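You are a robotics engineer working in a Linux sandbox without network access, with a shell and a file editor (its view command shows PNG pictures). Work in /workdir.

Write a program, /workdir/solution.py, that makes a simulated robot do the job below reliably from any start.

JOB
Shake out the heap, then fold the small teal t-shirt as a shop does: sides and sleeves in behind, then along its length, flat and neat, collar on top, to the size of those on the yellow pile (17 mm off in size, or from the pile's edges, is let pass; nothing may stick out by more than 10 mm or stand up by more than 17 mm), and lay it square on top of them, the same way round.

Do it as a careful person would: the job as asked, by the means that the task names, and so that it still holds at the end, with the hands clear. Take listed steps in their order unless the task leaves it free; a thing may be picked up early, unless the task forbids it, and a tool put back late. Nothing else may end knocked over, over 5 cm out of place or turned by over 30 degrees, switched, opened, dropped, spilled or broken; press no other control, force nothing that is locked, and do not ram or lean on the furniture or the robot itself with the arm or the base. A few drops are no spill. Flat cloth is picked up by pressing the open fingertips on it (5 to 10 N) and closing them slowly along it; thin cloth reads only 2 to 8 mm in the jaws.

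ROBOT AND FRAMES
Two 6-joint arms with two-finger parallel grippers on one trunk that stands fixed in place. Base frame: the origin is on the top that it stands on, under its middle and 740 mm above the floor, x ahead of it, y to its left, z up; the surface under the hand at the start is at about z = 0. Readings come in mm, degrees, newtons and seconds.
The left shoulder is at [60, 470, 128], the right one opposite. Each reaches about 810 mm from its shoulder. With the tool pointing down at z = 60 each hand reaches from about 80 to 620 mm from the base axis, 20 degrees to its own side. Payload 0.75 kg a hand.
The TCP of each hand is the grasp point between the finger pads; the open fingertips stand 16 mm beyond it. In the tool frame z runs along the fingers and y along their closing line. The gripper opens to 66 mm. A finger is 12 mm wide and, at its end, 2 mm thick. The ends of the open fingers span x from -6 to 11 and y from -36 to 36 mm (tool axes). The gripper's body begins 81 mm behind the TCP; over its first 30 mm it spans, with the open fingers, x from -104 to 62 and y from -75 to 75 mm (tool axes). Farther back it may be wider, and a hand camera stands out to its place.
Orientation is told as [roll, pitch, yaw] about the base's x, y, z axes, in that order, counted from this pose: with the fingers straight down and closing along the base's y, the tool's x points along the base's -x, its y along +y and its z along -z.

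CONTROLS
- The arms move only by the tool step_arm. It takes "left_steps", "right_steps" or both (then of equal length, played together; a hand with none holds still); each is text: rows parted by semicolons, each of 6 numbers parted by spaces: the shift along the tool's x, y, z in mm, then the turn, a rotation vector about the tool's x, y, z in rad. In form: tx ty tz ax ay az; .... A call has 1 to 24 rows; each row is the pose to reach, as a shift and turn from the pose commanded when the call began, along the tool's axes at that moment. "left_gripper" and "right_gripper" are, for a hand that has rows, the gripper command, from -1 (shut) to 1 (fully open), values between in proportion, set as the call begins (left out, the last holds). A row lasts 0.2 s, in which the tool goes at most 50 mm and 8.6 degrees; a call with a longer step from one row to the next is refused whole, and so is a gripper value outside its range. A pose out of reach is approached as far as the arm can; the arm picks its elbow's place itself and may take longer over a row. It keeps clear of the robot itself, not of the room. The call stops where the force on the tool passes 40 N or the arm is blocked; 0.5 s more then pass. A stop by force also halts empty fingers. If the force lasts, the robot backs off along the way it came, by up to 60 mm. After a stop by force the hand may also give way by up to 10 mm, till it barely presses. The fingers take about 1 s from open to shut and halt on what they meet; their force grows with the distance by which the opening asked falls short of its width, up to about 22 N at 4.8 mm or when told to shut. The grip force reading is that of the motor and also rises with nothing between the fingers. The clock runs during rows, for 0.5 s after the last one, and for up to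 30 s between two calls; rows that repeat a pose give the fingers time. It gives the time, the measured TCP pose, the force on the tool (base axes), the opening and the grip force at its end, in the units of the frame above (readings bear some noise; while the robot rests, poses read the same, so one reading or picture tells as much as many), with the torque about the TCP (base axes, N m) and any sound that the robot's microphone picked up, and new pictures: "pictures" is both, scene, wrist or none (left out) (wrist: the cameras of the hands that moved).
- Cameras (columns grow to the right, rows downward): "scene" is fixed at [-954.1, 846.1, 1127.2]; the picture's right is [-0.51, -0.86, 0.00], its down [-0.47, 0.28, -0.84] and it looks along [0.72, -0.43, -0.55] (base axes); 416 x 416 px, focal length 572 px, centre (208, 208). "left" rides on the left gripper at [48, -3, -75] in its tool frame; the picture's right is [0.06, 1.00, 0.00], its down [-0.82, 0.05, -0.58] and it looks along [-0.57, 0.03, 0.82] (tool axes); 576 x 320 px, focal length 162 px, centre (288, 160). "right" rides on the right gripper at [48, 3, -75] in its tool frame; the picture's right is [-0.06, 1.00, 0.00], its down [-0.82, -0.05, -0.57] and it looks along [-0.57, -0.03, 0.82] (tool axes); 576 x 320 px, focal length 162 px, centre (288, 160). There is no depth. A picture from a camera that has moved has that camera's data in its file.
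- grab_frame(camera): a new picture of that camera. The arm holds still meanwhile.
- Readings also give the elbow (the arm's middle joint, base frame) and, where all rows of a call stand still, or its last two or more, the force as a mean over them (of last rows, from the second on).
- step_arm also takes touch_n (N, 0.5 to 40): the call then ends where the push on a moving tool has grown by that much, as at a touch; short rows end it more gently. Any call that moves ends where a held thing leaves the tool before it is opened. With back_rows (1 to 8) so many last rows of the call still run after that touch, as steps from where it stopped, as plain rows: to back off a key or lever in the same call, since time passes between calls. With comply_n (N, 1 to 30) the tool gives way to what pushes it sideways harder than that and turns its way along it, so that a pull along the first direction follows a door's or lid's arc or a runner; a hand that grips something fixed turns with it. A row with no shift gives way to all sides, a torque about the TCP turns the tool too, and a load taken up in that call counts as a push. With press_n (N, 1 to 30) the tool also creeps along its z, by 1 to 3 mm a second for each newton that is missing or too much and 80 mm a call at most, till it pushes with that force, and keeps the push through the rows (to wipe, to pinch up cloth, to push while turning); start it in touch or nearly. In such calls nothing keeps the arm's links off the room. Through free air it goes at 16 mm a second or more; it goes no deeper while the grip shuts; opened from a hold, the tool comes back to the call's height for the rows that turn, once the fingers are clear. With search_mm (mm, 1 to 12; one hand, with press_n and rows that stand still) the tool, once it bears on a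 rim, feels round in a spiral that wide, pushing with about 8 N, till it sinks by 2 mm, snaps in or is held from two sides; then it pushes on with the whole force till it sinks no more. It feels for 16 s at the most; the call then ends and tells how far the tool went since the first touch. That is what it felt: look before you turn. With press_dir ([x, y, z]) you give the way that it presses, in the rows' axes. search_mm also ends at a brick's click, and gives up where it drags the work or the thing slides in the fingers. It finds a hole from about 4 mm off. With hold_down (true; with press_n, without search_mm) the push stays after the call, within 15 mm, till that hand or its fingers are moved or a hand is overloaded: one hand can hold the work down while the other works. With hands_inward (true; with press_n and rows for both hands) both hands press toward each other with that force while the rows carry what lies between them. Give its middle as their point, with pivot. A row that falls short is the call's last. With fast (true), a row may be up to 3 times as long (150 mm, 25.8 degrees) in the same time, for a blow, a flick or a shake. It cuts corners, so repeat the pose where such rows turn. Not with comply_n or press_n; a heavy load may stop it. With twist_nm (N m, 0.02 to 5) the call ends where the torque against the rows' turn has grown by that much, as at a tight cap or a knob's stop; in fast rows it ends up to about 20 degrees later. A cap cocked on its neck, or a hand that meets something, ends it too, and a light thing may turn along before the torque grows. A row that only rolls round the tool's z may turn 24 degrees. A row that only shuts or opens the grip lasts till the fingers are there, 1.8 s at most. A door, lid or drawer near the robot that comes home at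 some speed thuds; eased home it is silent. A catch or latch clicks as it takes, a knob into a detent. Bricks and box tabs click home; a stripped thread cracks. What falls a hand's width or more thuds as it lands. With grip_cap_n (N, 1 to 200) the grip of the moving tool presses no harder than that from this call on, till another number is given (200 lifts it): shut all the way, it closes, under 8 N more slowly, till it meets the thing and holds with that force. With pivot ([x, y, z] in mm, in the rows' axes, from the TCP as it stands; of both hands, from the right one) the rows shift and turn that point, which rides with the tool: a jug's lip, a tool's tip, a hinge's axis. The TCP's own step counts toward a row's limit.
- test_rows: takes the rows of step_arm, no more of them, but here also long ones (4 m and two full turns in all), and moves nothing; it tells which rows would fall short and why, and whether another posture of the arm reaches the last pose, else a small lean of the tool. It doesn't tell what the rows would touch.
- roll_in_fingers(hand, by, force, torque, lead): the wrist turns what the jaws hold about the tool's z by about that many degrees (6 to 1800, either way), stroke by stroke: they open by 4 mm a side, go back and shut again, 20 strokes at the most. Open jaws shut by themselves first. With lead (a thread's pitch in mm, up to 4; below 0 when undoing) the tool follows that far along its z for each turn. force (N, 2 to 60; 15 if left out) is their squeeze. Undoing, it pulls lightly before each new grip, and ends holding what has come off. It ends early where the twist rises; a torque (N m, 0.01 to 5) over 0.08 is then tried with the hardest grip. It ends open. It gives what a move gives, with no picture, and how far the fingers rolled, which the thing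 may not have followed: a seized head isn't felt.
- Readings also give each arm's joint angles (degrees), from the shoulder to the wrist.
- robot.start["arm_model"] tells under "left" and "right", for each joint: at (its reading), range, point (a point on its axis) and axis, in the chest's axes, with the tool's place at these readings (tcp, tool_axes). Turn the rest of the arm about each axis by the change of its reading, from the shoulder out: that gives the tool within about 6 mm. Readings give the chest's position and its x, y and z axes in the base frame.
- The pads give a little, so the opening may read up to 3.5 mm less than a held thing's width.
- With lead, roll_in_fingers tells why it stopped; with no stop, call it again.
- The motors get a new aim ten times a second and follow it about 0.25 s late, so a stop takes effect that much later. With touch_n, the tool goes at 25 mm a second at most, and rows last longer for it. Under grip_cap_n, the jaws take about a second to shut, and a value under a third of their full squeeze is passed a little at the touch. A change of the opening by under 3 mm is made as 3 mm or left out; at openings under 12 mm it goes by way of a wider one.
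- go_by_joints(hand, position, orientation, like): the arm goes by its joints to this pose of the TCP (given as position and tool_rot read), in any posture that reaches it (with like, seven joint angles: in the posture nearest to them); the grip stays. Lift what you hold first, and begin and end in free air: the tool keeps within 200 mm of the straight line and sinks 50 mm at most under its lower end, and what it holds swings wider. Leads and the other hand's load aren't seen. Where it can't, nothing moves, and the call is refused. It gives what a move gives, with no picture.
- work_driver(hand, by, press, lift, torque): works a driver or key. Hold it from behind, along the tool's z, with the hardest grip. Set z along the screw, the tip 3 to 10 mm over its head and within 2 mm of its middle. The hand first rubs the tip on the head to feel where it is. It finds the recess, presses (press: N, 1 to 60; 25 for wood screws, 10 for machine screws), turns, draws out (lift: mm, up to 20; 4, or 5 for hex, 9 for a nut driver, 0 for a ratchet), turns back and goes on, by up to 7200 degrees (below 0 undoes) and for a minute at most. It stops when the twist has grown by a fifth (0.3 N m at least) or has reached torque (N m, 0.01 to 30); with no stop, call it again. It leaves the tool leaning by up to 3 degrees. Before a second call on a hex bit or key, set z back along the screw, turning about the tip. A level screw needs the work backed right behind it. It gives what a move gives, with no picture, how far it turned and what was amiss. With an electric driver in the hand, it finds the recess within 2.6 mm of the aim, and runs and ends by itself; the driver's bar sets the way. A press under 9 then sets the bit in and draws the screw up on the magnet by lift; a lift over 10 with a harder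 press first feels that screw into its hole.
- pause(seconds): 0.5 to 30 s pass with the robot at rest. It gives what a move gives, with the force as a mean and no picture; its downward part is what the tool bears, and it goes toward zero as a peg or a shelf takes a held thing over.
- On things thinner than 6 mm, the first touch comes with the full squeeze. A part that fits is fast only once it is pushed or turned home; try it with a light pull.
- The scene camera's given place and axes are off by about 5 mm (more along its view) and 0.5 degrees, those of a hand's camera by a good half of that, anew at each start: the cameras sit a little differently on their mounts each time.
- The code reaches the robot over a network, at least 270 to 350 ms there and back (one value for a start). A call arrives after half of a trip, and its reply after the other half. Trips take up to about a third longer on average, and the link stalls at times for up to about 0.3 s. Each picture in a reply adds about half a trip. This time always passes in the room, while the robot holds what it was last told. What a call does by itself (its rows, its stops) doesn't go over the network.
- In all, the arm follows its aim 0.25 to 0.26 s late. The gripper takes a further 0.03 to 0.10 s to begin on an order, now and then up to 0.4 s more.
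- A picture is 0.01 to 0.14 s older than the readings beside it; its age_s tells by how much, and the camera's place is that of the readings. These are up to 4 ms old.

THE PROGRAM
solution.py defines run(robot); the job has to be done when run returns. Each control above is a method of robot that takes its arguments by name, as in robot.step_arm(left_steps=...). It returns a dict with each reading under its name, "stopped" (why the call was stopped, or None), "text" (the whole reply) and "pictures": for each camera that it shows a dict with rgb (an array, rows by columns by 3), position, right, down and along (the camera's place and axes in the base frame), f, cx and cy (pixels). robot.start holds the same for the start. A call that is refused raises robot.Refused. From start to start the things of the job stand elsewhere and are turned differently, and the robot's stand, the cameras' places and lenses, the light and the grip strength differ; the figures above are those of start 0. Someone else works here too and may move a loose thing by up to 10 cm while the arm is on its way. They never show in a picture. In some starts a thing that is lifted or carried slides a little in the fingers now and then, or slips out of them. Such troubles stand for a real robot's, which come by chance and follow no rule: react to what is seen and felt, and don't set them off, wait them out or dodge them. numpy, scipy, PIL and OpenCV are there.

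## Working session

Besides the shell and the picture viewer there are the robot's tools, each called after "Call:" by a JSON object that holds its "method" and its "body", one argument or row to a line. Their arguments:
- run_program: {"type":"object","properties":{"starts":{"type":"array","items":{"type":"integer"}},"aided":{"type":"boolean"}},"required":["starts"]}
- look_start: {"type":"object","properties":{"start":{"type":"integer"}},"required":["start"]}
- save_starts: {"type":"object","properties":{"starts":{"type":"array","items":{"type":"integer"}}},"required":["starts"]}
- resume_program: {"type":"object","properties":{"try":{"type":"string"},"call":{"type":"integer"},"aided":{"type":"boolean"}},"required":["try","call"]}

Start 0 reads:
t: 0.0
left_position: [339.5, 471.2, 338.3]
left_tool_rot: [0.0, 0.8, -0.3]
left_contact_force: [1.0, 0.2, -0.4]
left_ft_torque: [0.03, -0.01, -0.01]
left_opening: 66.0
left_gripper_force: 0.1
left_joint angles: [-0.3, -11.1, 0.0, 80.8, 0.0, 111.1, -0.6]
left_elbow: [61.0, 470.1, 434.1]
right_position: [395.4, -470.6, 203.0]
right_tool_rot: [-0.2, 0.8, 0.1]
right_contact_force: [0.7, -0.6, -1.4]
right_ft_torque: [0.02, 0.01, 0.01]
right_opening: 66.0
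right_gripper_force: 0.1
right_joint angles: [0.0, -3.8, 0.0, 99.2, -0.2, 85.4, -0.1]
right_elbow: [100.0, -470.0, 431.1]
chest position: [-0.0, 0.2, 128.0]
chest axes: [[1.0, 0.0, 0.0], [0.0, 1.0, 0.0], [0.0, 0.0, 1.0]]
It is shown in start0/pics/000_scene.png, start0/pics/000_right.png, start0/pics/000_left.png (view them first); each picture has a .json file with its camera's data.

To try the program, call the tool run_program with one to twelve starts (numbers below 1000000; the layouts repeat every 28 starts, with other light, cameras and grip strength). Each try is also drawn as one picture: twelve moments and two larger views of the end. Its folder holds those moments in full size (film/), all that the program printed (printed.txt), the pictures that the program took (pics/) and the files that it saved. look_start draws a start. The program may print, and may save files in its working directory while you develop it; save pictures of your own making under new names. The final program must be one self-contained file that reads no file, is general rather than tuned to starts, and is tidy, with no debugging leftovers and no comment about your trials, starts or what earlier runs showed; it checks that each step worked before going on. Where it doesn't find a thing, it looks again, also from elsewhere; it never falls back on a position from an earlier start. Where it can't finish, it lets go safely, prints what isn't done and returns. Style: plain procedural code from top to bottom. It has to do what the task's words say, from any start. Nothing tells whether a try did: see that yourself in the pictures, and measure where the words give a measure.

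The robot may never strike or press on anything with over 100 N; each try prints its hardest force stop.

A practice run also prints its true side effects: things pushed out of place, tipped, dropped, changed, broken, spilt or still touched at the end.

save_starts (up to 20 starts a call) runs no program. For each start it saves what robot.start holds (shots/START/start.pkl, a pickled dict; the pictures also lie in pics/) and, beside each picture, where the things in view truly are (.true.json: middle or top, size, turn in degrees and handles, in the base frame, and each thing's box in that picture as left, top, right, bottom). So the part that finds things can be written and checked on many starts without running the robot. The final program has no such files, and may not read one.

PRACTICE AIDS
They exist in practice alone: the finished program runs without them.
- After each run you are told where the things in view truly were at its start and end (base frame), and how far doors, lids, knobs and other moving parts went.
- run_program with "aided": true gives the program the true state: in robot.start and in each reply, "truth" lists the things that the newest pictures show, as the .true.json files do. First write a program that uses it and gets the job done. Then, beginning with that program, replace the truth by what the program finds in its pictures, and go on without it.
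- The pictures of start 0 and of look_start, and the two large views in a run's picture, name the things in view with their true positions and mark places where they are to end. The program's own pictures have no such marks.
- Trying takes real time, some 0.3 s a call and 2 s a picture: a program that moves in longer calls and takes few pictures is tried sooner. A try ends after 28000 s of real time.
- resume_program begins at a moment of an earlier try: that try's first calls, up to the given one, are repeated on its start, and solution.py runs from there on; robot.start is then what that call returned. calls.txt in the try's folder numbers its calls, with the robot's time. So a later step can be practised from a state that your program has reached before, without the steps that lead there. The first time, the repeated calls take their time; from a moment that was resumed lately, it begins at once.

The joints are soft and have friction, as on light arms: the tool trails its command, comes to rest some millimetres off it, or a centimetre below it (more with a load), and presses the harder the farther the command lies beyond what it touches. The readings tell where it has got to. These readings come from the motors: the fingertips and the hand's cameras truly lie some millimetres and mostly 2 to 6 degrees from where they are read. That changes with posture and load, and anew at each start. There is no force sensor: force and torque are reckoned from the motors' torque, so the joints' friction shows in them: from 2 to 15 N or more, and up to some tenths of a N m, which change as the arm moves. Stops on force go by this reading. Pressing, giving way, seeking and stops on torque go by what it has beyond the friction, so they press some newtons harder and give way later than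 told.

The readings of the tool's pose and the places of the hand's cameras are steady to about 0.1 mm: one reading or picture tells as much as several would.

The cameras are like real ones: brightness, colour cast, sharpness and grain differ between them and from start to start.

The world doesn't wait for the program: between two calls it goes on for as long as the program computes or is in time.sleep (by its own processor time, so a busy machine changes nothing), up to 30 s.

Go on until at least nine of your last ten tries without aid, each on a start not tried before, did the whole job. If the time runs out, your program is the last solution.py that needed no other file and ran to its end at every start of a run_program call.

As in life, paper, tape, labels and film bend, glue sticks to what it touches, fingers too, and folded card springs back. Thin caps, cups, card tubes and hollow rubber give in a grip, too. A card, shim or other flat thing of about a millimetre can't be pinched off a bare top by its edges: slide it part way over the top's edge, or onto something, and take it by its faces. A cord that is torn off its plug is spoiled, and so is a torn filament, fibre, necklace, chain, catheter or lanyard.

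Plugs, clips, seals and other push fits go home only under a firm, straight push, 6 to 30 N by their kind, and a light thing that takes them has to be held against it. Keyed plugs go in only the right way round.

```bash
cd /workdir; ls -laR . | head -60; nproc; free -g; python3 -c "import numpy, scipy, cv2, PIL; print(numpy.__version__, scipy.__version__, cv2.__version__, PIL.__version__)"; pip list 2>/dev/null
```

```text
.:
total 16
drwxr-xr-x  4 agent agent 4096 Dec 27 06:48 .
drwxr-xr-x 22 root  root  4096 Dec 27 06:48 ..
drwxr-xr-x  2 agent agent 4096 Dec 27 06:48 pics
drwxr-xr-x  3 agent agent 4096 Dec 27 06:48 start0

./pics:
total 8
drwxr-xr-x 2 agent agent 4096 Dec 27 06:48 .
drwxr-xr-x 4 agent agent 4096 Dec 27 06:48 ..

./start0:
total 12
drwxr-xr-x 3 agent agent 4096 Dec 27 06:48 .
drwxr-xr-x 4 agent agent 4096 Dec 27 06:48 ..
drwxr-xr-x 2 agent agent 4096 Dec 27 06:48 pics

./start0/pics:
total 664
drwxr-xr-x 2 agent agent   4096 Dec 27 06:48 .
drwxr-xr-x 3 agent agent   4096 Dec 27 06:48 ..
-rw-r--r-- 1 agent agent    195 Jan  1  1970 000_left.json
-rw-r--r-- 1 agent agent 200738 Jan  1  1970 000_left.png
-rw-r--r-- 1 agent agent    197 Jan  1  1970 000_right.json
-rw-r--r-- 1 agent agent 185314 Jan  1  1970 000_right.png
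-rw-r--r-- 1 agent agent    197 Jan  1  1970 000_scene.json
-rw-r--r-- 1 agent agent 265626 Jan  1  1970 000_scene.png
2
               total        used        free      shared  buff/cache   available
Mem:               3           0           3           0           0           3
Swap:              0           0           0
2.3.5 1.16.1 4.12.0 12.3.0
```

View /workdir/start0/pics/000_scene.png

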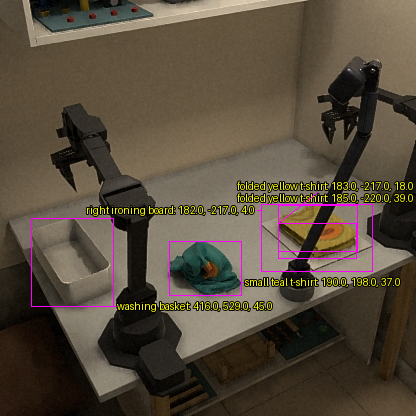

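View /workdir/start0/pics/000_right.png

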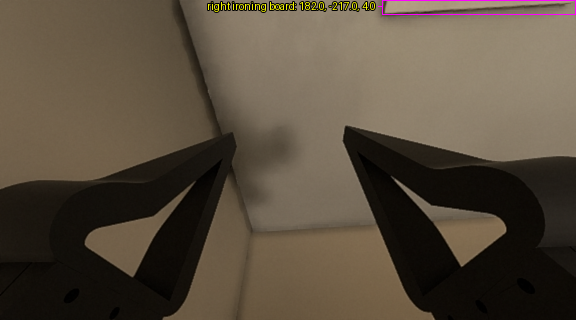

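View /workdir/start0/pics/000_left.png

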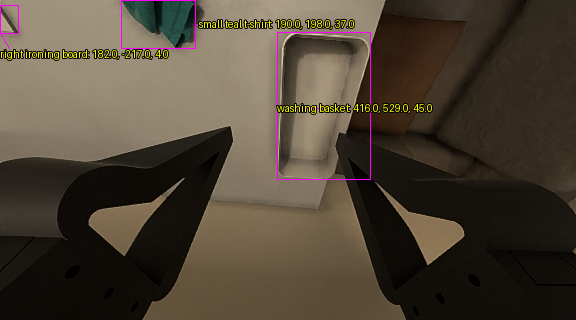

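Call:
{"method": "save_starts", "body": {
  "starts": [0,1,2,3,4,5,6,7,8,9,10,11,12,13]
}}

```text
shots/0: start.pkl, pics/000_scene.true.json, pics/000_right.true.json, pics/000_left.true.json
shots/1: start.pkl, pics/000_scene.true.json, pics/000_right.true.json, pics/000_left.true.json
shots/2: start.pkl, pics/000_scene.true.json, pics/000_right.true.json, pics/000_left.true.json
shots/3: start.pkl, pics/000_scene.true.json, pics/000_right.true.json, pics/000_left.true.json
shots/4: start.pkl, pics/000_scene.true.json, pics/000_right.true.json, pics/000_left.true.json
shots/5: start.pkl, pics/000_scene.true.json, pics/000_right.true.json, pics/000_left.true.json
shots/6: start.pkl, pics/000_scene.true.json, pics/000_right.true.json, pics/000_left.true.json
shots/7: start.pkl, pics/000_scene.true.json, pics/000_right.true.json, pics/000_left.true.json
shots/8: start.pkl, pics/000_scene.true.json, pics/000_right.true.json, pics/000_left.true.json
shots/9: start.pkl, pics/000_scene.true.json, pics/000_right.true.json, pics/000_left.true.json
shots/10: start.pkl, pics/000_scene.true.json, pics/000_right.true.json, pics/000_left.true.json
shots/11: start.pkl, pics/000_scene.true.json, pics/000_right.true.json, pics/000_left.true.json
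shots/12: start.pkl, pics/000_scene.true.json, pics/000_right.true.json, pics/000_left.true.json
shots/13: start.pkl, pics/000_scene.true.json, pics/000_right.true.json, pics/000_left.true.json
```

```bash
cd /workdir; cat start0/pics/*.json; echo; ls -R shots | head -40
```

```text
{"position": [292.1, 468.0, 413.6], "right": [-0.0536, 0.9986, 0.0003], "down": [0.8253, 0.0441, 0.5631], "along": [0.5622, 0.0304, -0.8265], "f": 162.0, "cx": 288.0, "cy": 160.0, "age_s": 0.021}{"position": [348.1, -466.8, 278.7], "right": [0.0592, 0.9982, -0.004], "down": [0.8254, -0.0466, 0.5627], "along": [0.5616, -0.0366, -0.8266], "f": 162.0, "cx": 288.0, "cy": 160.0, "age_s": 0.035}{"position": [-954.1, 846.1, 1127.2], "right": [-0.5083, -0.8612, 0.0], "down": [-0.4716, 0.2784, -0.8367], "along": [0.7205, -0.4253, -0.5477], "f": 571.5, "cx": 208.0, "cy": 208.0, "age_s": 0.05}
shots:
0
1
10
11
12
13
2
3
4
5
6
7
8
9

shots/0:
pics
start.pkl

shots/0/pics:
000_left.json
000_left.png
000_left.true.json
000_right.json
000_right.png
000_right.true.json
000_scene.json
000_scene.png
000_scene.true.json

shots/1:
pics
start.pkl

shots/1/pics:
000_left.json
000_left.png
000_left.true.json
000_right.json
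```

```bash
cd /workdir; cat shots/0/pics/*.true.json; echo; python3 -c "
import pickle
s=pickle.load(open('shots/0/start.pkl','rb'))
for k,v in s.items():
    if k=='pictures':
        for c,p in v.items(): print(c,{a:(b if a!='rgb' else b.shape) for a,b in p.items()})
    else: print(k,v)
"
python3 -c "
import json
for i in range(14):
    print(i)
    for t in json.load(open(f'shots/{i}/pics/000_scene.true.json')): print('   ',t)
"
```

```text
{"time_s": 0.0, "things": [{"name": "small teal t-shirt", "centre": [190.0, 198.0, 37.0], "corners": [[98.0, 127.0, 14.0], [295.0, 186.0, 9.0], [292.0, 262.0, 10.0], [110.0, 229.0, 9.0]], "top_z": 123.0, "own_corners": [[197.0, 131.0, 1.0], [188.0, 189.0, 2.0], [297.0, 232.0, 1.0], [116.0, 143.0, 1.0]], "lies_open": 0.18, "neck": [213.0, 241.0, 7.0], "box": [121, 0, 195, 48]}, {"name": "washing basket", "centre": [416.0, 529.0, 45.0], "size": [300.0, 146.0, 90.0], "yaw": -178.0, "tilt": 0, "foot_top_z": [0.0, 90.0], "box": [277, 32, 370, 179]}, {"name": "folded yellow t-shirt", "centre": [185.0, -220.0, 39.0], "size": [189.0, 229.0, 21.0], "yaw": -89.0, "tilt": 0, "foot_top_z": [29.0, 50.0]}, {"name": "folded yellow t-shirt", "centre": [183.0, -217.0, 18.0], "size": [189.0, 229.0, 21.0], "yaw": -92.0, "tilt": 0, "foot_top_z": [6.0, 30.0]}, {"name": "right ironing board", "centre": [182.0, -217.0, 4.0], "size": [240.0, 280.0, 8.0], "yaw": -91.0, "tilt": 0, "foot_top_z": [0.0, 8.0], "box": [0, 5, 18, 33]}]}{"time_s": 0.0, "things": [{"name": "small teal t-shirt", "centre": [190.0, 198.0, 37.0], "corners": [[98.0, 127.0, 14.0], [295.0, 186.0, 9.0], [292.0, 262.0, 10.0], [110.0, 229.0, 9.0]], "top_z": 123.0, "own_corners": [[197.0, 131.0, 1.0], [188.0, 189.0, 2.0], [297.0, 232.0, 1.0], [116.0, 143.0, 1.0]], "lies_open": 0.18, "neck":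 [213.0, 241.0, 7.0]}, {"name": "washing basket", "centre": [416.0, 529.0, 45.0], "size": [300.0, 146.0, 90.0], "yaw": -178.0, "tilt": 0, "foot_top_z": [0.0, 90.0]}, {"name": "folded yellow t-shirt", "centre": [185.0, -220.0, 39.0], "size": [189.0, 229.0, 21.0], "yaw": -89.0, "tilt": 0, "foot_top_z": [29.0, 50.0]}, {"name": "folded yellow t-shirt", "centre": [183.0, -217.0, 18.0], "size": [189.0, 229.0, 21.0], "yaw": -92.0, "tilt": 0, "foot_top_z": [6.0, 30.0]}, {"name": "right ironing board", "centre": [182.0, -217.0, 4.0], "size": [240.0, 280.0, 8.0], "yaw": -91.0, "tilt": 0, "foot_top_z": [0.0, 8.0], "box": [382, 0, 575, 14]}]}{"time_s": 0.0, "things": [{"name": "small teal t-shirt", "centre": [190.0, 198.0, 37.0], "corners": [[98.0, 127.0, 14.0], [295.0, 186.0, 9.0], [292.0, 262.0, 10.0], [110.0, 229.0, 9.0]], "top_z": 123.0, "own_corners": [[197.0, 131.0, 1.0], [188.0, 189.0, 2.0], [297.0, 232.0, 1.0], [116.0, 143.0, 1.0]], "lies_open": 0.18, "neck": [213.0, 241.0, 7.0], "box": [169, 241, 241, 295]}, {"name": "washing basket", "centre": [416.0, 529.0, 45.0], "size": [300.0, 146.0, 90.0], "yaw": -178.0, "tilt": 0, "foot_top_z": [0.0, 90.0], "box": [31, 218, 113, 306]}, {"name": "folded yellow t-shirt", "centre": [185.0, -220.0, 39.0], "size": [189.0, 229.0, 21.0], "yaw": -89.0, "tilt": 0, "foot_top_z": [29.0, 50.0], "box": [278, 205, 357, 251]}, {"name": "folded yellow t-shirt", "centre": [183.0, -217.0, 18.0], "size": [189.0, 229.0, 21.0], "yaw": -92.0, "tilt": 0, "foot_top_z": [6.0, 30.0], "box": [278, 223, 356, 258]}, {"name": "right ironing board", "centre": [182.0, -217.0, 4.0], "size": [240.0, 280.0, 8.0], "yaw": -91.0, "tilt": 0, "foot_top_z": [0.0, 8.0], "box": [261, 204, 372, 271]}]}
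stopped None
text t: 0.0
left_position: [339.5, 471.2, 338.3]
left_tool_rot: [0.0, 0.8, -0.3]
left_contact_force: [1.0, 0.2, -0.4]
left_ft_torque: [0.03, -0.01, -0.01]
left_opening: 66.0
left_gripper_force: 0.1
left_joint angles: [-0.3, -11.1, 0.0, 80.8, 0.0, 111.1, -0.6]
left_elbow: [61.0, 470.1, 434.1]
right_position: [395.4, -470.6, 203.0]
right_tool_rot: [-0.2, 0.8, 0.1]
right_contact_force: [0.7, -0.6, -1.4]
right_ft_torque: [0.02, 0.01, 0.01]
right_opening: 66.0
right_gripper_force: 0.1
right_joint angles: [0.0, -3.8, 0.0, 99.2, -0.2, 85.4, -0.1]
right_elbow: [100.0, -470.0, 431.1]
chest position: [-0.0, 0.2, 128.0]
chest axes: [[1.0, 0.0, 0.0], [0.0, 1.0, 0.0], [0.0, 0.0, 1.0]]
t 0.0
left_position [339.5, 471.2, 338.3]
left_tool_rot [0.0, 0.8, -0.3]
left_contact_force [1.0, 0.2, -0.4]
left_ft_torque [0.03, -0.01, -0.01]
left_opening 66.0
left_gripper_force 0.1
left_joint angles [-0.3, -11.1, 0.0, 80.8, 0.0, 111.1, -0.6]
left_elbow [61.0, 470.1, 434.1]
right_position [395.4, -470.6, 203.0]
right_tool_rot [-0.2, 0.8, 0.1]
right_contact_force [0.7, -0.6, -1.4]
right_ft_torque [0.02, 0.01, 0.01]
right_opening 66.0
right_gripper_force 0.1
right_joint angles [0.0, -3.8, 0.0, 99.2, -0.2, 85.4, -0.1]
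right_elbow [100.0, -470.0, 431.1]
chest position [-0.0, 0.2, 128.0]
chest axes [[1.0, 0.0, 0.0], [0.0, 1.0, 0.0], [0.0, 0.0, 1.0]]
scene {'position': array([-954.1,  846.1, 1127.2]), 'right': array([-0.5083, -0.8612,  0.    ]), 'down': array([-0.4716,  0.2784, -0.8367]), 'along': array([ 0.7205, -0.4253, -0.5477]), 'f': 571.5, 'cx': 208.0, 'cy': 208.0, 'age_s': 0.05, 'rgb': (416, 416, 3)}
right {'position': array([ 348.1, -466.8,  278.7]), 'right': array([ 0.0592,  0.9982, -0.004 ]), 'down': array([ 0.8254, -0.0466,  0.5627]), 'along': array([ 0.5616, -0.0366, -0.8266]), 'f': 162.0, 'cx': 288.0, 'cy': 160.0, 'age_s': 0.035, 'rgb': (320, 576, 3)}
left {'position': array([292.1, 468. , 413.6]), 'right': array([-5.360e-02,  9.986e-01,  3.000e-04]), 'down': array([0.8253, 0.0441, 0.5631]), 'along': array([ 0.5622,  0.0304, -0.8265]), 'f': 162.0, 'cx': 288.0, 'cy': 160.0, 'age_s': 0.021, 'rgb': (320, 576, 3)}
arm_model {'left': {'at': [-0.27, -11.05, 0.0, 80.79, 0.0, 111.08, -0.61], 'range': [[-175.0, 175.0], [-104.0, 70.0], [0.0, 0.0], [2.0, 178.0], [-175.0, 175.0], [-105.0, 126.0], [-175.0, 175.0]], 'point': [[60.0, 470.0, -48.0], [60.0, 470.0, 0.0], [60.0, 470.0, 0.0], [60.9, 470.0, 305.9], [248.5, 470.9, 375.1], [342.4, 471.3, 409.8], [340.9, 471.3, 305.0]], 'axis': [[0.0, 0.0, -1.0], [-0.0046, 1.0, 0.0], [0.0, 0.0, 0.0], [-0.0046, 1.0, 0.0], [-0.9381, -0.0043, -0.3463], [-0.0046, 1.0, 0.0], [0.0144, 0.0, 0.9999]], 'slides': [False, False, False, False, False, False, False], 'tcp': [339.6, 471.3, 210.1], 'tool_axes': [[-0.9999, 0.0052, 0.0136], [0.0052, 1.0, -0.0001], [-0.0136, 0.0, -0.9999]]}, 'right': {'at': [-0.02, -3.78, 0.0, 99.22, -0.17, 85.44, -0.15], 'range': [[-175.0, 175.0], [-104.0, 70.0], [0.0, 0.0], [2.0, 178.0], [-175.0, 175.0], [-105.0, 126.0], [-175.0, 175.0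]], 'point': [[60.0, -470.0, -48.0], [60.0, -470.0, 0.0], [60.0, -470.0, 0.0], [99.6, -470.0, 303.3], [298.7, -470.1, 284.4], [398.3, -470.1, 274.9], [396.7, -470.5, 170.2]], 'axis': [[0.0, 0.0, 1.0], [0.0004, 1.0, 0.0], [0.0, 0.0, 0.0], [0.0004, 1.0, 0.0], [0.9955, -0.0004, -0.0947], [0.0002, 1.0, -0.003], [-0.0152, -0.003, -0.9999]], 'slides': [False, False, False, False, False, False, False], 'tcp': [395.3, -470.7, 75.2], 'tool_axes': [[-0.9999, -0.0016, 0.0144], [-0.0016, 1.0, -0.003], [-0.0144, -0.003, -0.9999]]}}
0
    time_s
    things
1
    time_s
    things
2
    time_s
    things
3
    time_s
    things
4
    time_s
    things
5
    time_s
    things
6
    time_s
    things
7
    time_s
    things
8
    time_s
    things
9
    time_s
    things
10
    time_s
    things
11
    time_s
    things
12
    time_s
    things
13
    time_s
    things
```

```bash
cd /workdir; mkdir -p v; python3 -c "
import cv2, numpy as np
ims=[cv2.imread(f'shots/{i}/pics/000_scene.png') for i in range(12)]
rows=[np.hstack(ims[i*4:i*4+4]) for i in range(3)]
cv2.imwrite('v/a.png',np.vstack(rows))
"
```

```text
(no output)
```

View /workdir/v/a.png

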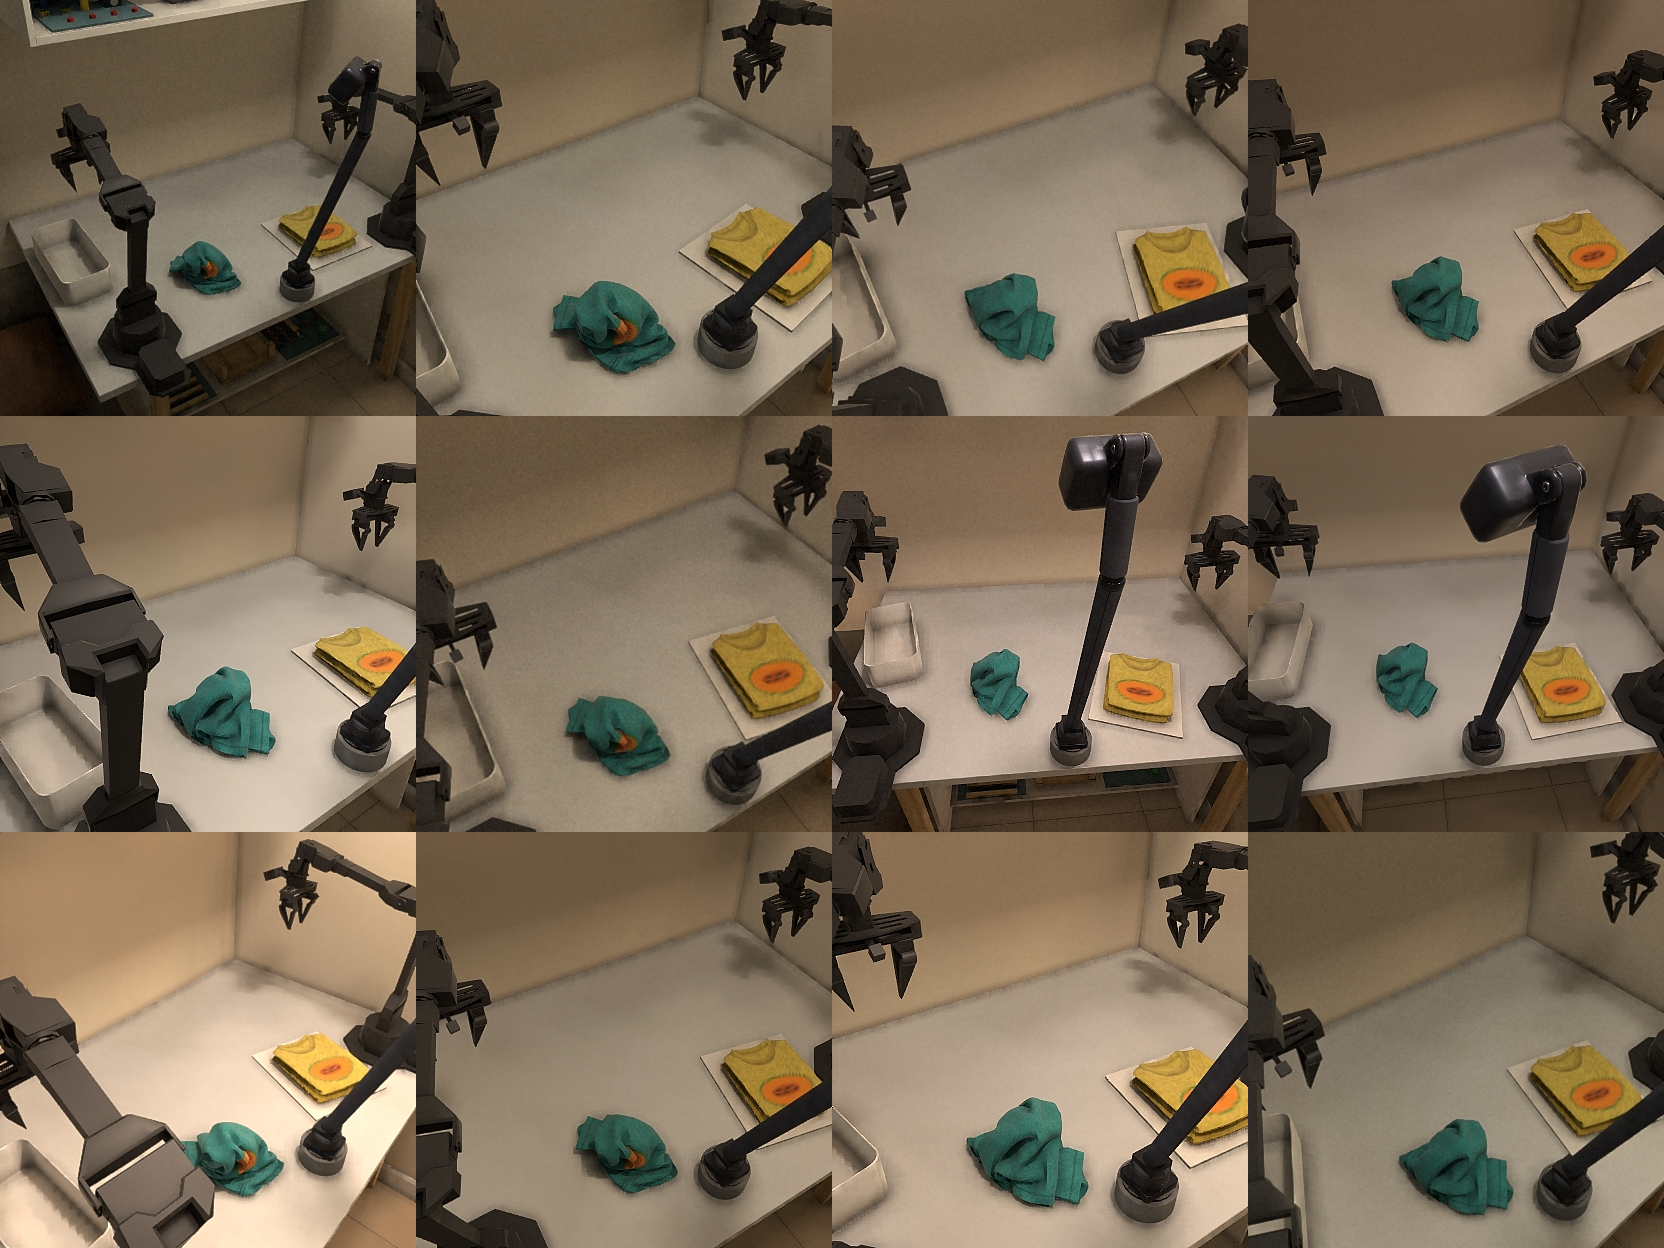

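```bash
cd /workdir; python3 -c "
import json,pickle
for i in range(14):
    s=pickle.load(open(f'shots/{i}/start.pkl','rb'))
    p=s['pictures']['scene']
    print(i,p['position'],p['f'],p['rgb'].shape, s['left_position'],s['right_position'],s['chest position'], s['pictures']['left']['f'])
    for t in json.load(open(f'shots/{i}/pics/000_scene.true.json'))['things']: 
        t.pop('box',None); print('   ',list(t.values()))
"
```

```text
0 [-954.1  846.1 1127.2] 571.5 (416, 416, 3) [339.5, 471.2, 338.3] [395.4, -470.6, 203.0] [-0.0, 0.2, 128.0] 162.0
    ['small teal t-shirt', [190.0, 198.0, 37.0], [[98.0, 127.0, 14.0], [295.0, 186.0, 9.0], [292.0, 262.0, 10.0], [110.0, 229.0, 9.0]], 123.0, [[197.0, 131.0, 1.0], [188.0, 189.0, 2.0], [297.0, 232.0, 1.0], [116.0, 143.0, 1.0]], 0.18, [213.0, 241.0, 7.0]]
    ['washing basket', [416.0, 529.0, 45.0], [300.0, 146.0, 90.0], -178.0, 0, [0.0, 90.0]]
    ['folded yellow t-shirt', [185.0, -220.0, 39.0], [189.0, 229.0, 21.0], -89.0, 0, [29.0, 50.0]]
    ['folded yellow t-shirt', [183.0, -217.0, 18.0], [189.0, 229.0, 21.0], -92.0, 0, [6.0, 30.0]]
    ['right ironing board', [182.0, -217.0, 4.0], [240.0, 280.0, 8.0], -91.0, 0, [0.0, 8.0]]
1 [-296.9  447.9  736. ] 478.2 (416, 416, 3) [291.8, 300.4, 349.5] [395.6, -470.6, 203.8] [-0.0, 0.1, 128.0] 162.0
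    ['small teal t-shirt', [140.0, 148.0, 37.0], [[48.0, 77.0, 14.0], [245.0, 136.0, 9.0], [242.0, 212.0, 10.0], [60.0, 179.0, 9.0]], 123.0, [[147.0, 81.0, 1.0], [138.0, 139.0, 2.0], [247.0, 182.0, 1.0], [66.0, 93.0, 1.0]], 0.18, [163.0, 191.0, 7.0]]
    ['washing basket', [345.0, 474.0, 45.0], [300.0, 146.0, 90.0], 177.0, 0, [0.0, 90.0]]
    ['folded yellow t-shirt', [99.0, -222.0, 39.0], [189.0, 229.0, 21.0], -83.0, 0, [29.0, 50.0]]
    ['folded yellow t-shirt', [99.0, -215.0, 18.0], [189.0, 229.0, 21.0], -86.0, 0, [6.0, 30.0]]
    ['right ironing board', [96.0, -220.0, 4.0], [240.0, 280.0, 8.0], -84.0, 0, [0.0, 8.0]]
2 [-233.   295.5  932.2] 443.4 (416, 416, 3) [297.2, 362.5, 305.6] [395.6, -469.6, 203.2] [0.1, -0.1, 128.0] 162.0
    ['small teal t-shirt', [170.0, 182.0, 37.0], [[68.0, 118.0, 10.0], [250.0, 151.0, 9.0], [262.0, 253.0, 14.0], [65.0, 194.0, 9.0]], 123.0, [[163.0, 249.0, 1.0], [172.0, 191.0, 2.0], [63.0, 148.0, 1.0], [244.0, 237.0, 1.0]], 0.18, [147.0, 139.0, 7.0]]
    ['washing basket', [337.0, 509.0, 45.0], [300.0, 146.0, 90.0], -174.0, 0, [0.0, 90.0]]
    ['folded yellow t-shirt', [96.0, -226.0, 39.0], [189.0, 229.0, 21.0], -107.0, 0, [29.0, 50.0]]
    ['folded yellow t-shirt', [94.0, -221.0, 18.0], [189.0, 229.0, 21.0], -110.0, 0, [6.0, 30.0]]
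    ['right ironing board', [94.0, -222.0, 4.0], [240.0, 280.0, 8.0], -109.0, 0, [0.0, 8.0]]
3 [-332.1  390.5  823.3] 424.4 (416, 416, 3) [358.0, 401.6, 319.1] [395.5, -469.4, 203.5] [-0.0, -0.1, 127.9] 162.0
    ['small teal t-shirt', [220.0, 182.0, 37.0], [[118.0, 118.0, 10.0], [300.0, 151.0, 9.0], [312.0, 253.0, 14.0], [115.0, 194.0, 9.0]], 123.0, [[213.0, 249.0, 1.0], [222.0, 191.0, 2.0], [113.0, 148.0, 1.0], [294.0, 237.0, 1.0]], 0.18, [197.0, 139.0, 7.0]]
    ['washing basket', [337.0, 538.0, 45.0], [300.0, 146.0, 90.0], 177.0, 0, [0.0, 90.0]]
    ['folded yellow t-shirt', [199.0, -222.0, 39.0], [189.0, 229.0, 21.0], -94.0, 0, [29.0, 50.0]]
    ['folded yellow t-shirt', [197.0, -223.0, 18.0], [189.0, 229.0, 21.0], -96.0, 0, [6.0, 30.0]]
    ['right ironing board', [196.0, -219.0, 4.0], [240.0, 280.0, 8.0], -95.0, 0, [0.0, 8.0]]
4 [-344.   601.4  677.8] 452.1 (416, 416, 3) [319.6, 456.4, 351.0] [395.3, -471.0, 203.3] [0.0, -0.1, 128.0] 162.0
    ['small teal t-shirt', [220.0, 182.0, 37.0], [[118.0, 118.0, 10.0], [300.0, 151.0, 9.0], [312.0, 253.0, 14.0], [115.0, 194.0, 9.0]], 123.0, [[213.0, 249.0, 1.0], [222.0, 191.0, 2.0], [113.0, 148.0, 1.0], [294.0, 237.0, 1.0]], 0.18, [197.0, 139.0, 7.0]]
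    ['washing basket', [327.0, 503.0, 45.0], [300.0, 146.0, 90.0], -173.0, 0, [0.0, 90.0]]
    ['folded yellow t-shirt', [180.0, -235.0, 39.0], [189.0, 229.0, 21.0], -95.0, 0, [29.0, 50.0]]
    ['folded yellow t-shirt', [179.0, -236.0, 18.0], [189.0, 229.0, 21.0], -98.0, 0, [6.0, 30.0]]
    ['right ironing board', [178.0, -231.0, 4.0], [240.0, 280.0, 8.0], -97.0, 0, [0.0, 8.0]]
5 [-234.8  367.6  904.6] 474.4 (416, 416, 3) [306.6, 372.9, 264.2] [395.7, -469.4, 203.4] [0.2, 0.1, 128.2] 162.0
    ['small teal t-shirt', [190.0, 148.0, 37.0], [[98.0, 77.0, 14.0], [295.0, 136.0, 9.0], [292.0, 212.0, 10.0], [110.0, 179.0, 9.0]], 123.0, [[197.0, 81.0, 1.0], [188.0, 139.0, 2.0], [297.0, 182.0, 1.0], [116.0, 93.0, 1.0]], 0.18, [213.0, 191.0, 7.0]]
    ['washing basket', [344.0, 456.0, 45.0], [300.0, 146.0, 90.0], 180.0, 0, [0.0, 90.0]]
    ['folded yellow t-shirt', [169.0, -223.0, 39.0], [189.0, 229.0, 21.0], -99.0, 0, [29.0, 50.0]]
    ['folded yellow t-shirt', [168.0, -225.0, 18.0], [189.0, 229.0, 21.0], -101.0, 0, [6.0, 30.0]]
    ['right ironing board', [167.0, -219.0, 4.0], [240.0, 280.0, 8.0], -100.0, 0, [0.0, 8.0]]
6 [-537.6  117.   799.5] 373.0 (416, 416, 3) [357.2, 480.6, 308.8] [395.2, -469.5, 203.2] [0.2, 0.1, 128.0] 162.0
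    ['small teal t-shirt', [220.0, 182.0, 37.0], [[118.0, 118.0, 10.0], [300.0, 151.0, 9.0], [312.0, 253.0, 14.0], [115.0, 194.0, 9.0]], 123.0, [[213.0, 249.0, 1.0], [222.0, 191.0, 2.0], [113.0, 148.0, 1.0], [294.0, 237.0, 1.0]], 0.18, [197.0, 139.0, 7.0]]
    ['washing basket', [405.0, 506.0, 45.0], [300.0, 146.0, 90.0], -165.0, 0, [0.0, 90.0]]
    ['folded yellow t-shirt', [173.0, -224.0, 39.0], [189.0, 229.0, 21.0], -109.0, 0, [29.0, 50.0]]
    ['folded yellow t-shirt', [172.0, -218.0, 18.0], [189.0, 229.0, 21.0], -111.0, 0, [6.0, 30.0]]
    ['right ironing board', [172.0, -220.0, 4.0], [240.0, 280.0, 8.0], -110.0, 0, [0.0, 8.0]]
7 [-442.7  121.   844.6] 382.2 (416, 416, 3) [318.5, 405.3, 326.4] [395.9, -469.1, 203.4] [-0.1, -0.1, 128.1] 162.0
    ['small teal t-shirt', [220.0, 182.0, 37.0], [[118.0, 118.0, 10.0], [300.0, 151.0, 9.0], [312.0, 253.0, 14.0], [115.0, 194.0, 9.0]], 123.0, [[213.0, 249.0, 1.0], [222.0, 191.0, 2.0], [113.0, 148.0, 1.0], [294.0, 237.0, 1.0]], 0.18, [197.0, 139.0, 7.0]]
    ['washing basket', [349.0, 539.0, 45.0], [300.0, 146.0, 90.0], 179.0, 0, [0.0, 90.0]]
    ['folded yellow t-shirt', [151.0, -231.0, 39.0], [189.0, 229.0, 21.0], -84.0, 0, [29.0, 50.0]]
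    ['folded yellow t-shirt', [151.0, -225.0, 18.0], [189.0, 229.0, 21.0], -87.0, 0, [6.0, 30.0]]
    ['right ironing board', [147.0, -228.0, 4.0], [240.0, 280.0, 8.0], -85.0, 0, [0.0, 8.0]]
8 [-211.4  629.3  795.7] 437.3 (416, 416, 3) [294.6, 437.9, 304.1] [397.3, -469.5, 298.4] [-0.1, 0.1, 128.0] 162.0
    ['small teal t-shirt', [140.0, 148.0, 37.0], [[48.0, 77.0, 14.0], [245.0, 136.0, 9.0], [242.0, 212.0, 10.0], [60.0, 179.0, 9.0]], 123.0, [[147.0, 81.0, 1.0], [138.0, 139.0, 2.0], [247.0, 182.0, 1.0], [66.0, 93.0, 1.0]], 0.18, [163.0, 191.0, 7.0]]
    ['washing basket', [325.0, 495.0, 45.0], [300.0, 146.0, 90.0], 179.0, 0, [0.0, 90.0]]
    ['folded yellow t-shirt', [151.0, -251.0, 39.0], [189.0, 229.0, 21.0], -109.0, 0, [29.0, 50.0]]
    ['folded yellow t-shirt', [149.0, -245.0, 18.0], [189.0, 229.0, 21.0], -112.0, 0, [6.0, 30.0]]
    ['right ironing board', [150.0, -247.0, 4.0], [240.0, 280.0, 8.0], -110.0, 0, [0.0, 8.0]]
9 [-275.1  396.7  885. ] 457.6 (416, 416, 3) [324.7, 383.4, 302.5] [395.5, -470.1, 203.5] [0.1, -0.1, 128.0] 162.0
    ['small teal t-shirt', [140.0, 148.0, 37.0], [[48.0, 77.0, 14.0], [245.0, 136.0, 9.0], [242.0, 212.0, 10.0], [60.0, 179.0, 9.0]], 123.0, [[147.0, 81.0, 1.0], [138.0, 139.0, 2.0], [247.0, 182.0, 1.0], [66.0, 93.0, 1.0]], 0.18, [163.0, 191.0, 7.0]]
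    ['folded yellow t-shirt', [128.0, -250.0, 39.0], [189.0, 229.0, 21.0], -99.0, 0, [29.0, 50.0]]
    ['folded yellow t-shirt', [126.0, -251.0, 18.0], [189.0, 229.0, 21.0], -102.0, 0, [6.0, 30.0]]
    ['right ironing board', [126.0, -246.0, 4.0], [240.0, 280.0, 8.0], -100.0, 0, [0.0, 8.0]]
10 [-341.8  430.9  706.1] 497.5 (416, 416, 3) [289.8, 301.9, 348.7] [396.0, -470.3, 203.5] [0.0, 0.0, 128.1] 162.0
    ['small teal t-shirt', [170.0, 132.0, 37.0], [[68.0, 68.0, 10.0], [250.0, 101.0, 9.0], [262.0, 203.0, 14.0], [65.0, 144.0, 9.0]], 123.0, [[163.0, 199.0, 1.0], [172.0, 141.0, 2.0], [63.0, 98.0, 1.0], [244.0, 187.0, 1.0]], 0.18, [147.0, 89.0, 7.0]]
    ['washing basket', [363.0, 459.0, 45.0], [300.0, 146.0, 90.0], -166.0, 0, [0.0, 90.0]]
    ['folded yellow t-shirt', [130.0, -244.0, 39.0], [189.0, 229.0, 21.0], -95.0, 0, [29.0, 50.0]]
    ['folded yellow t-shirt', [129.0, -245.0, 18.0], [189.0, 229.0, 21.0], -97.0, 0, [6.0, 30.0]]
    ['right ironing board', [128.0, -241.0, 4.0], [240.0, 280.0, 8.0], -96.0, 0, [0.0, 8.0]]
11 [-239.   459.9  861.7] 474.9 (416, 416, 3) [269.3, 366.0, 339.2] [300.5, -470.3, 324.6] [-0.1, 0.1, 128.0] 162.0
    ['small teal t-shirt', [170.0, 132.0, 37.0], [[68.0, 68.0, 10.0], [250.0, 101.0, 9.0], [262.0, 203.0, 14.0], [65.0, 144.0, 9.0]], 123.0, [[163.0, 199.0, 1.0], [172.0, 141.0, 2.0], [63.0, 98.0, 1.0], [244.0, 187.0, 1.0]], 0.18, [147.0, 89.0, 7.0]]
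    ['washing basket', [340.0, 458.0, 45.0], [300.0, 146.0, 90.0], 158.0, 0, [0.0, 90.0]]
    ['folded yellow t-shirt', [152.0, -234.0, 39.0], [189.0, 229.0, 21.0], -103.0, 0, [29.0, 50.0]]
    ['folded yellow t-shirt', [150.0, -233.0, 18.0], [189.0, 229.0, 21.0], -105.0, 0, [6.0, 30.0]]
    ['right ironing board', [150.0, -230.0, 4.0], [240.0, 280.0, 8.0], -104.0, 0, [0.0, 8.0]]
12 [-229.6  558.5  641.9] 534.3 (416, 416, 3) [269.0, 320.5, 348.9] [395.6, -469.6, 203.7] [0.1, -0.2, 128.1] 162.0
    ['small teal t-shirt', [190.0, 198.0, 37.0], [[98.0, 127.0, 14.0], [295.0, 186.0, 9.0], [292.0, 262.0, 10.0], [110.0, 229.0, 9.0]], 123.0, [[197.0, 131.0, 1.0], [188.0, 189.0, 2.0], [297.0, 232.0, 1.0], [116.0, 143.0, 1.0]], 0.18, [213.0, 241.0, 7.0]]
    ['folded yellow t-shirt', [189.0, -228.0, 39.0], [189.0, 229.0, 21.0], -106.0, 0, [29.0, 50.0]]
    ['folded yellow t-shirt', [187.0, -225.0, 18.0], [189.0, 229.0, 21.0], -108.0, 0, [6.0, 30.0]]
    ['right ironing board', [187.0, -225.0, 4.0], [240.0, 280.0, 8.0], -107.0, 0, [0.0, 8.0]]
    ['washing basket', [328.0, 516.0, 45.0], [300.0, 146.0, 90.0], 170.0, 0, [0.0, 90.0]]
13 [-524.9   55.3  827.6] 362.4 (416, 416, 3) [312.4, 476.7, 342.5] [395.6, -470.5, 203.5] [0.0, 0.2, 128.1] 162.0
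    ['small teal t-shirt', [190.0, 198.0, 37.0], [[98.0, 127.0, 14.0], [295.0, 186.0, 9.0], [292.0, 262.0, 10.0], [110.0, 229.0, 9.0]], 123.0, [[197.0, 131.0, 1.0], [188.0, 189.0, 2.0], [297.0, 232.0, 1.0], [116.0, 143.0, 1.0]], 0.18, [213.0, 241.0, 7.0]]
    ['washing basket', [380.0, 491.0, 45.0], [300.0, 146.0, 90.0], -179.0, 0, [0.0, 90.0]]
    ['folded yellow t-shirt', [184.0, -202.0, 39.0], [189.0, 229.0, 21.0], -93.0, 0, [29.0, 50.0]]
    ['folded yellow t-shirt', [182.0, -202.0, 18.0], [189.0, 229.0, 21.0], -96.0, 0, [6.0, 30.0]]
    ['right ironing board', [181.0, -199.0, 4.0], [240.0, 280.0, 8.0], -95.0, 0, [0.0, 8.0]]
```

Call:
{"method": "look_start", "body": {
  "start": 6
}}

```text
t: 0.0
left_position: [357.2, 480.6, 308.8]
left_tool_rot: [0.1, 0.7, 0.1]
left_contact_force: [-0.3, -0.2, -0.5]
left_ft_torque: [-0.01, 0.01, 0.0]
left_opening: 66.0
left_gripper_force: 0.1
left_joint angles: [-1.9, -9.5, 0.0, 85.0, -0.2, 105.2, -1.9]
left_elbow: [69.0, 469.9, 434.0]
right_position: [395.2, -469.5, 203.2]
right_tool_rot: [0.1, 0.9, 0.0]
right_contact_force: [0.0, 0.3, -0.5]
right_ft_torque: [0.01, 0.03, 0.0]
right_opening: 66.0
right_gripper_force: 0.1
right_joint angles: [0.0, -3.8, 0.0, 99.2, 0.1, 85.5, 0.0]
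right_elbow: [100.0, -470.0, 431.0]
chest position: [0.2, 0.1, 128.0]
chest axes: [[1.0, 0.0, 0.0], [0.0, 1.0, 0.0], [0.0, 0.0, 1.0]]
pictures: runs/002_start6/pics/000_scene.png, runs/002_start6/pics/000_right.png, runs/002_start6/pics/000_left.png
```

Call:
{"method": "save_starts", "body": {
  "starts": [14,15,16,17,18,19,20,21,22,23,24,25,26,27,28,29]
}}

```text
shots/14: start.pkl, pics/000_scene.true.json, pics/000_right.true.json, pics/000_left.true.json
shots/15: start.pkl, pics/000_scene.true.json, pics/000_right.true.json, pics/000_left.true.json
shots/16: start.pkl, pics/000_scene.true.json, pics/000_right.true.json, pics/000_left.true.json
shots/17: start.pkl, pics/000_scene.true.json, pics/000_right.true.json, pics/000_left.true.json
shots/18: start.pkl, pics/000_scene.true.json, pics/000_right.true.json, pics/000_left.true.json
shots/19: start.pkl, pics/000_scene.true.json, pics/000_right.true.json, pics/000_left.true.json
shots/20: start.pkl, pics/000_scene.true.json, pics/000_right.true.json, pics/000_left.true.json
shots/21: start.pkl, pics/000_scene.true.json, pics/000_right.true.json, pics/000_left.true.json
shots/22: start.pkl, pics/000_scene.true.json, pics/000_right.true.json, pics/000_left.true.json
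shots/23: start.pkl, pics/000_scene.true.json, pics/000_right.true.json, pics/000_left.true.json
shots/24: start.pkl, pics/000_scene.true.json, pics/000_right.true.json, pics/000_left.true.json
shots/25: start.pkl, pics/000_scene.true.json, pics/000_right.true.json, pics/000_left.true.json
shots/26: start.pkl, pics/000_scene.true.json, pics/000_right.true.json, pics/000_left.true.json
shots/27: start.pkl, pics/000_scene.true.json, pics/000_right.true.json, pics/000_left.true.json
shots/28: start.pkl, pics/000_scene.true.json, pics/000_right.true.json, pics/000_left.true.json
shots/29: start.pkl, pics/000_scene.true.json, pics/000_right.true.json, pics/000_left.true.json
```

View /workdir/runs/002_start6/pics/000_scene.png

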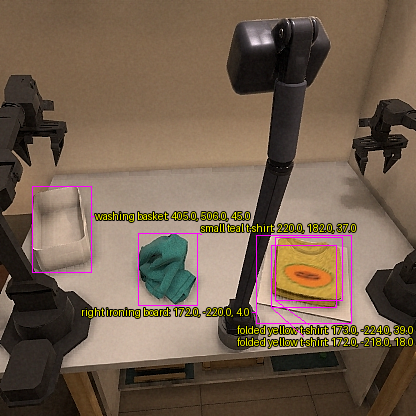

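```bash
cd /workdir; python3 -c "
import json,pickle
for i in range(14,30):
    s=pickle.load(open(f'shots/{i}/start.pkl','rb'))
    p=s['pictures']['scene']
    print(i,p['position'],p['f'], s['left_position'],s['right_position'])
    for t in json.load(open(f'shots/{i}/pics/000_scene.true.json'))['things']: 
        if 'teal' in t['name']: print('   ',t['centre'],t['neck'],t['top_z'],end='')
        elif 'board' in t['name'] or 'basket' in t['name']: print('   ',t['name'][-6:],t['centre'],t['yaw'],end='')
    print()
"
python3 -c "
import cv2, numpy as np
ims=[cv2.imread(f'shots/{i}/pics/000_scene.png') for i in range(12,28)]
rows=[np.hstack(ims[i*4:i*4+4]) for i in range(4)]
cv2.imwrite('v/a.png',np.vstack(rows))
"
```

```text
14 [-76.1 651.4 841.3] 492.0 [313.4, 471.2, 266.6] [395.5, -469.4, 203.6]
    [220.0, 182.0, 37.0] [197.0, 139.0, 7.0] 123.0    basket [360.0, 511.0, 45.0] 173.0     board [159.0, -189.0, 4.0] -92.0
15 [-233.9  354.1  918.5] 481.7 [285.9, 360.6, 276.0] [396.8, -470.5, 270.1]
    [140.0, 148.0, 37.0] [163.0, 191.0, 7.0] 123.0    basket [322.0, 439.0, 45.0] -178.0
16 [-104.8  451.4  883.6] 494.8 [273.2, 317.2, 318.1] [300.6, -469.5, 313.8]
    [170.0, 132.0, 37.0] [147.0, 89.0, 7.0] 123.0    basket [331.0, 469.0, 45.0] -170.0     board [112.0, -233.0, 4.0] -87.0
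17 [-650.2 1068.6 1116.2] 571.5 [348.2, 377.6, 273.8] [395.8, -469.6, 203.2]
    [140.0, 198.0, 37.0] [163.0, 241.0, 7.0] 123.0    basket [362.0, 511.0, 45.0] 171.0     board [135.0, -251.0, 4.0] -99.0
18 [-307.1  226.3  937.4] 401.4 [344.4, 408.6, 266.3] [395.7, -470.1, 203.4]
    [190.0, 198.0, 37.0] [213.0, 241.0, 7.0] 123.0    basket [416.0, 521.0, 45.0] 166.0     board [172.0, -228.0, 4.0] -106.0
19 [-227.8  414.5  896. ] 466.6 [268.4, 406.7, 312.6] [395.4, -471.2, 203.4]
    [190.0, 198.0, 37.0] [213.0, 241.0, 7.0] 123.0    basket [403.0, 508.0, 45.0] 163.0     board [199.0, -242.0, 4.0] -102.0
20 [-342.1  393.5  739.5] 483.3 [257.7, 330.1, 327.6] [395.5, -469.2, 203.4]
    [190.0, 198.0, 37.0] [213.0, 241.0, 7.0] 123.0    basket [362.0, 499.0, 45.0] -171.0     board [192.0, -173.0, 4.0] -90.0
21 [-351.7  312.3  971.1] 486.4 [320.8, 474.5, 315.7] [300.3, -470.1, 310.8]
    [170.0, 132.0, 37.0] [147.0, 89.0, 7.0] 123.0    basket [325.0, 437.0, 45.0] 169.0     board [136.0, -236.0, 4.0] -99.0
22 [-478.2  189.2  715.4] 411.2 [246.9, 338.2, 356.5] [395.5, -470.0, 203.2]
    [220.0, 182.0, 37.0] [197.0, 139.0, 7.0] 123.0     board [156.0, -219.0, 4.0] -105.0    basket [398.0, 514.0, 45.0] 175.0
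23 [-401.5  135.8  884.2] 384.3 [269.8, 410.4, 282.1] [395.3, -470.9, 203.1]
    [220.0, 182.0, 37.0] [197.0, 139.0, 7.0] 123.0    basket [385.0, 542.0, 45.0] 174.0     board [151.0, -226.0, 4.0] -112.0
24 [-896.7   63.5  817.6] 558.2 [248.9, 336.5, 364.1] [395.2, -469.6, 203.2]
    [120.0, 182.0, 37.0] [97.0, 139.0, 7.0] 123.0    basket [321.0, 522.0, 45.0] -177.0
25 [-454.5  268.5 1194.3] 571.5 [264.9, 323.8, 314.6] [395.4, -469.1, 203.8]
    [220.0, 182.0, 37.0] [197.0, 139.0, 7.0] 123.0    basket [390.0, 495.0, 45.0] -162.0     board [175.0, -222.0, 4.0] -87.0
26 [-586.8  762.6  897.3] 571.5 [351.9, 464.5, 292.6] [395.7, -470.7, 203.7]
    [220.0, 182.0, 37.0] [197.0, 139.0, 7.0] 123.0    basket [351.0, 492.0, 45.0] 176.0     board [164.0, -221.0, 4.0] -83.0
27 [-327.1  364.5  876.9] 426.2 [297.4, 429.4, 266.8] [395.5, -470.7, 203.4]
    [190.0, 198.0, 37.0] [213.0, 241.0, 7.0] 123.0    basket [355.0, 542.0, 45.0] -179.0     board [148.0, -209.0, 4.0] -83.0
28 [ -28.2  804.9 1174.7] 571.5 [281.1, 437.4, 373.2] [395.4, -470.9, 203.2]
    [190.0, 198.0, 37.0] [213.0, 241.0, 7.0] 123.0    basket [416.0, 529.0, 45.0] -178.0     board [182.0, -217.0, 4.0] -91.0
29 [-286.4  620.1  704.8] 428.7 [297.8, 417.0, 322.6] [395.7, -470.5, 203.4]
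    [140.0, 148.0, 37.0] [163.0, 191.0, 7.0] 123.0    basket [345.0, 474.0, 45.0] 177.0     board [96.0, -220.0, 4.0] -84.0
```

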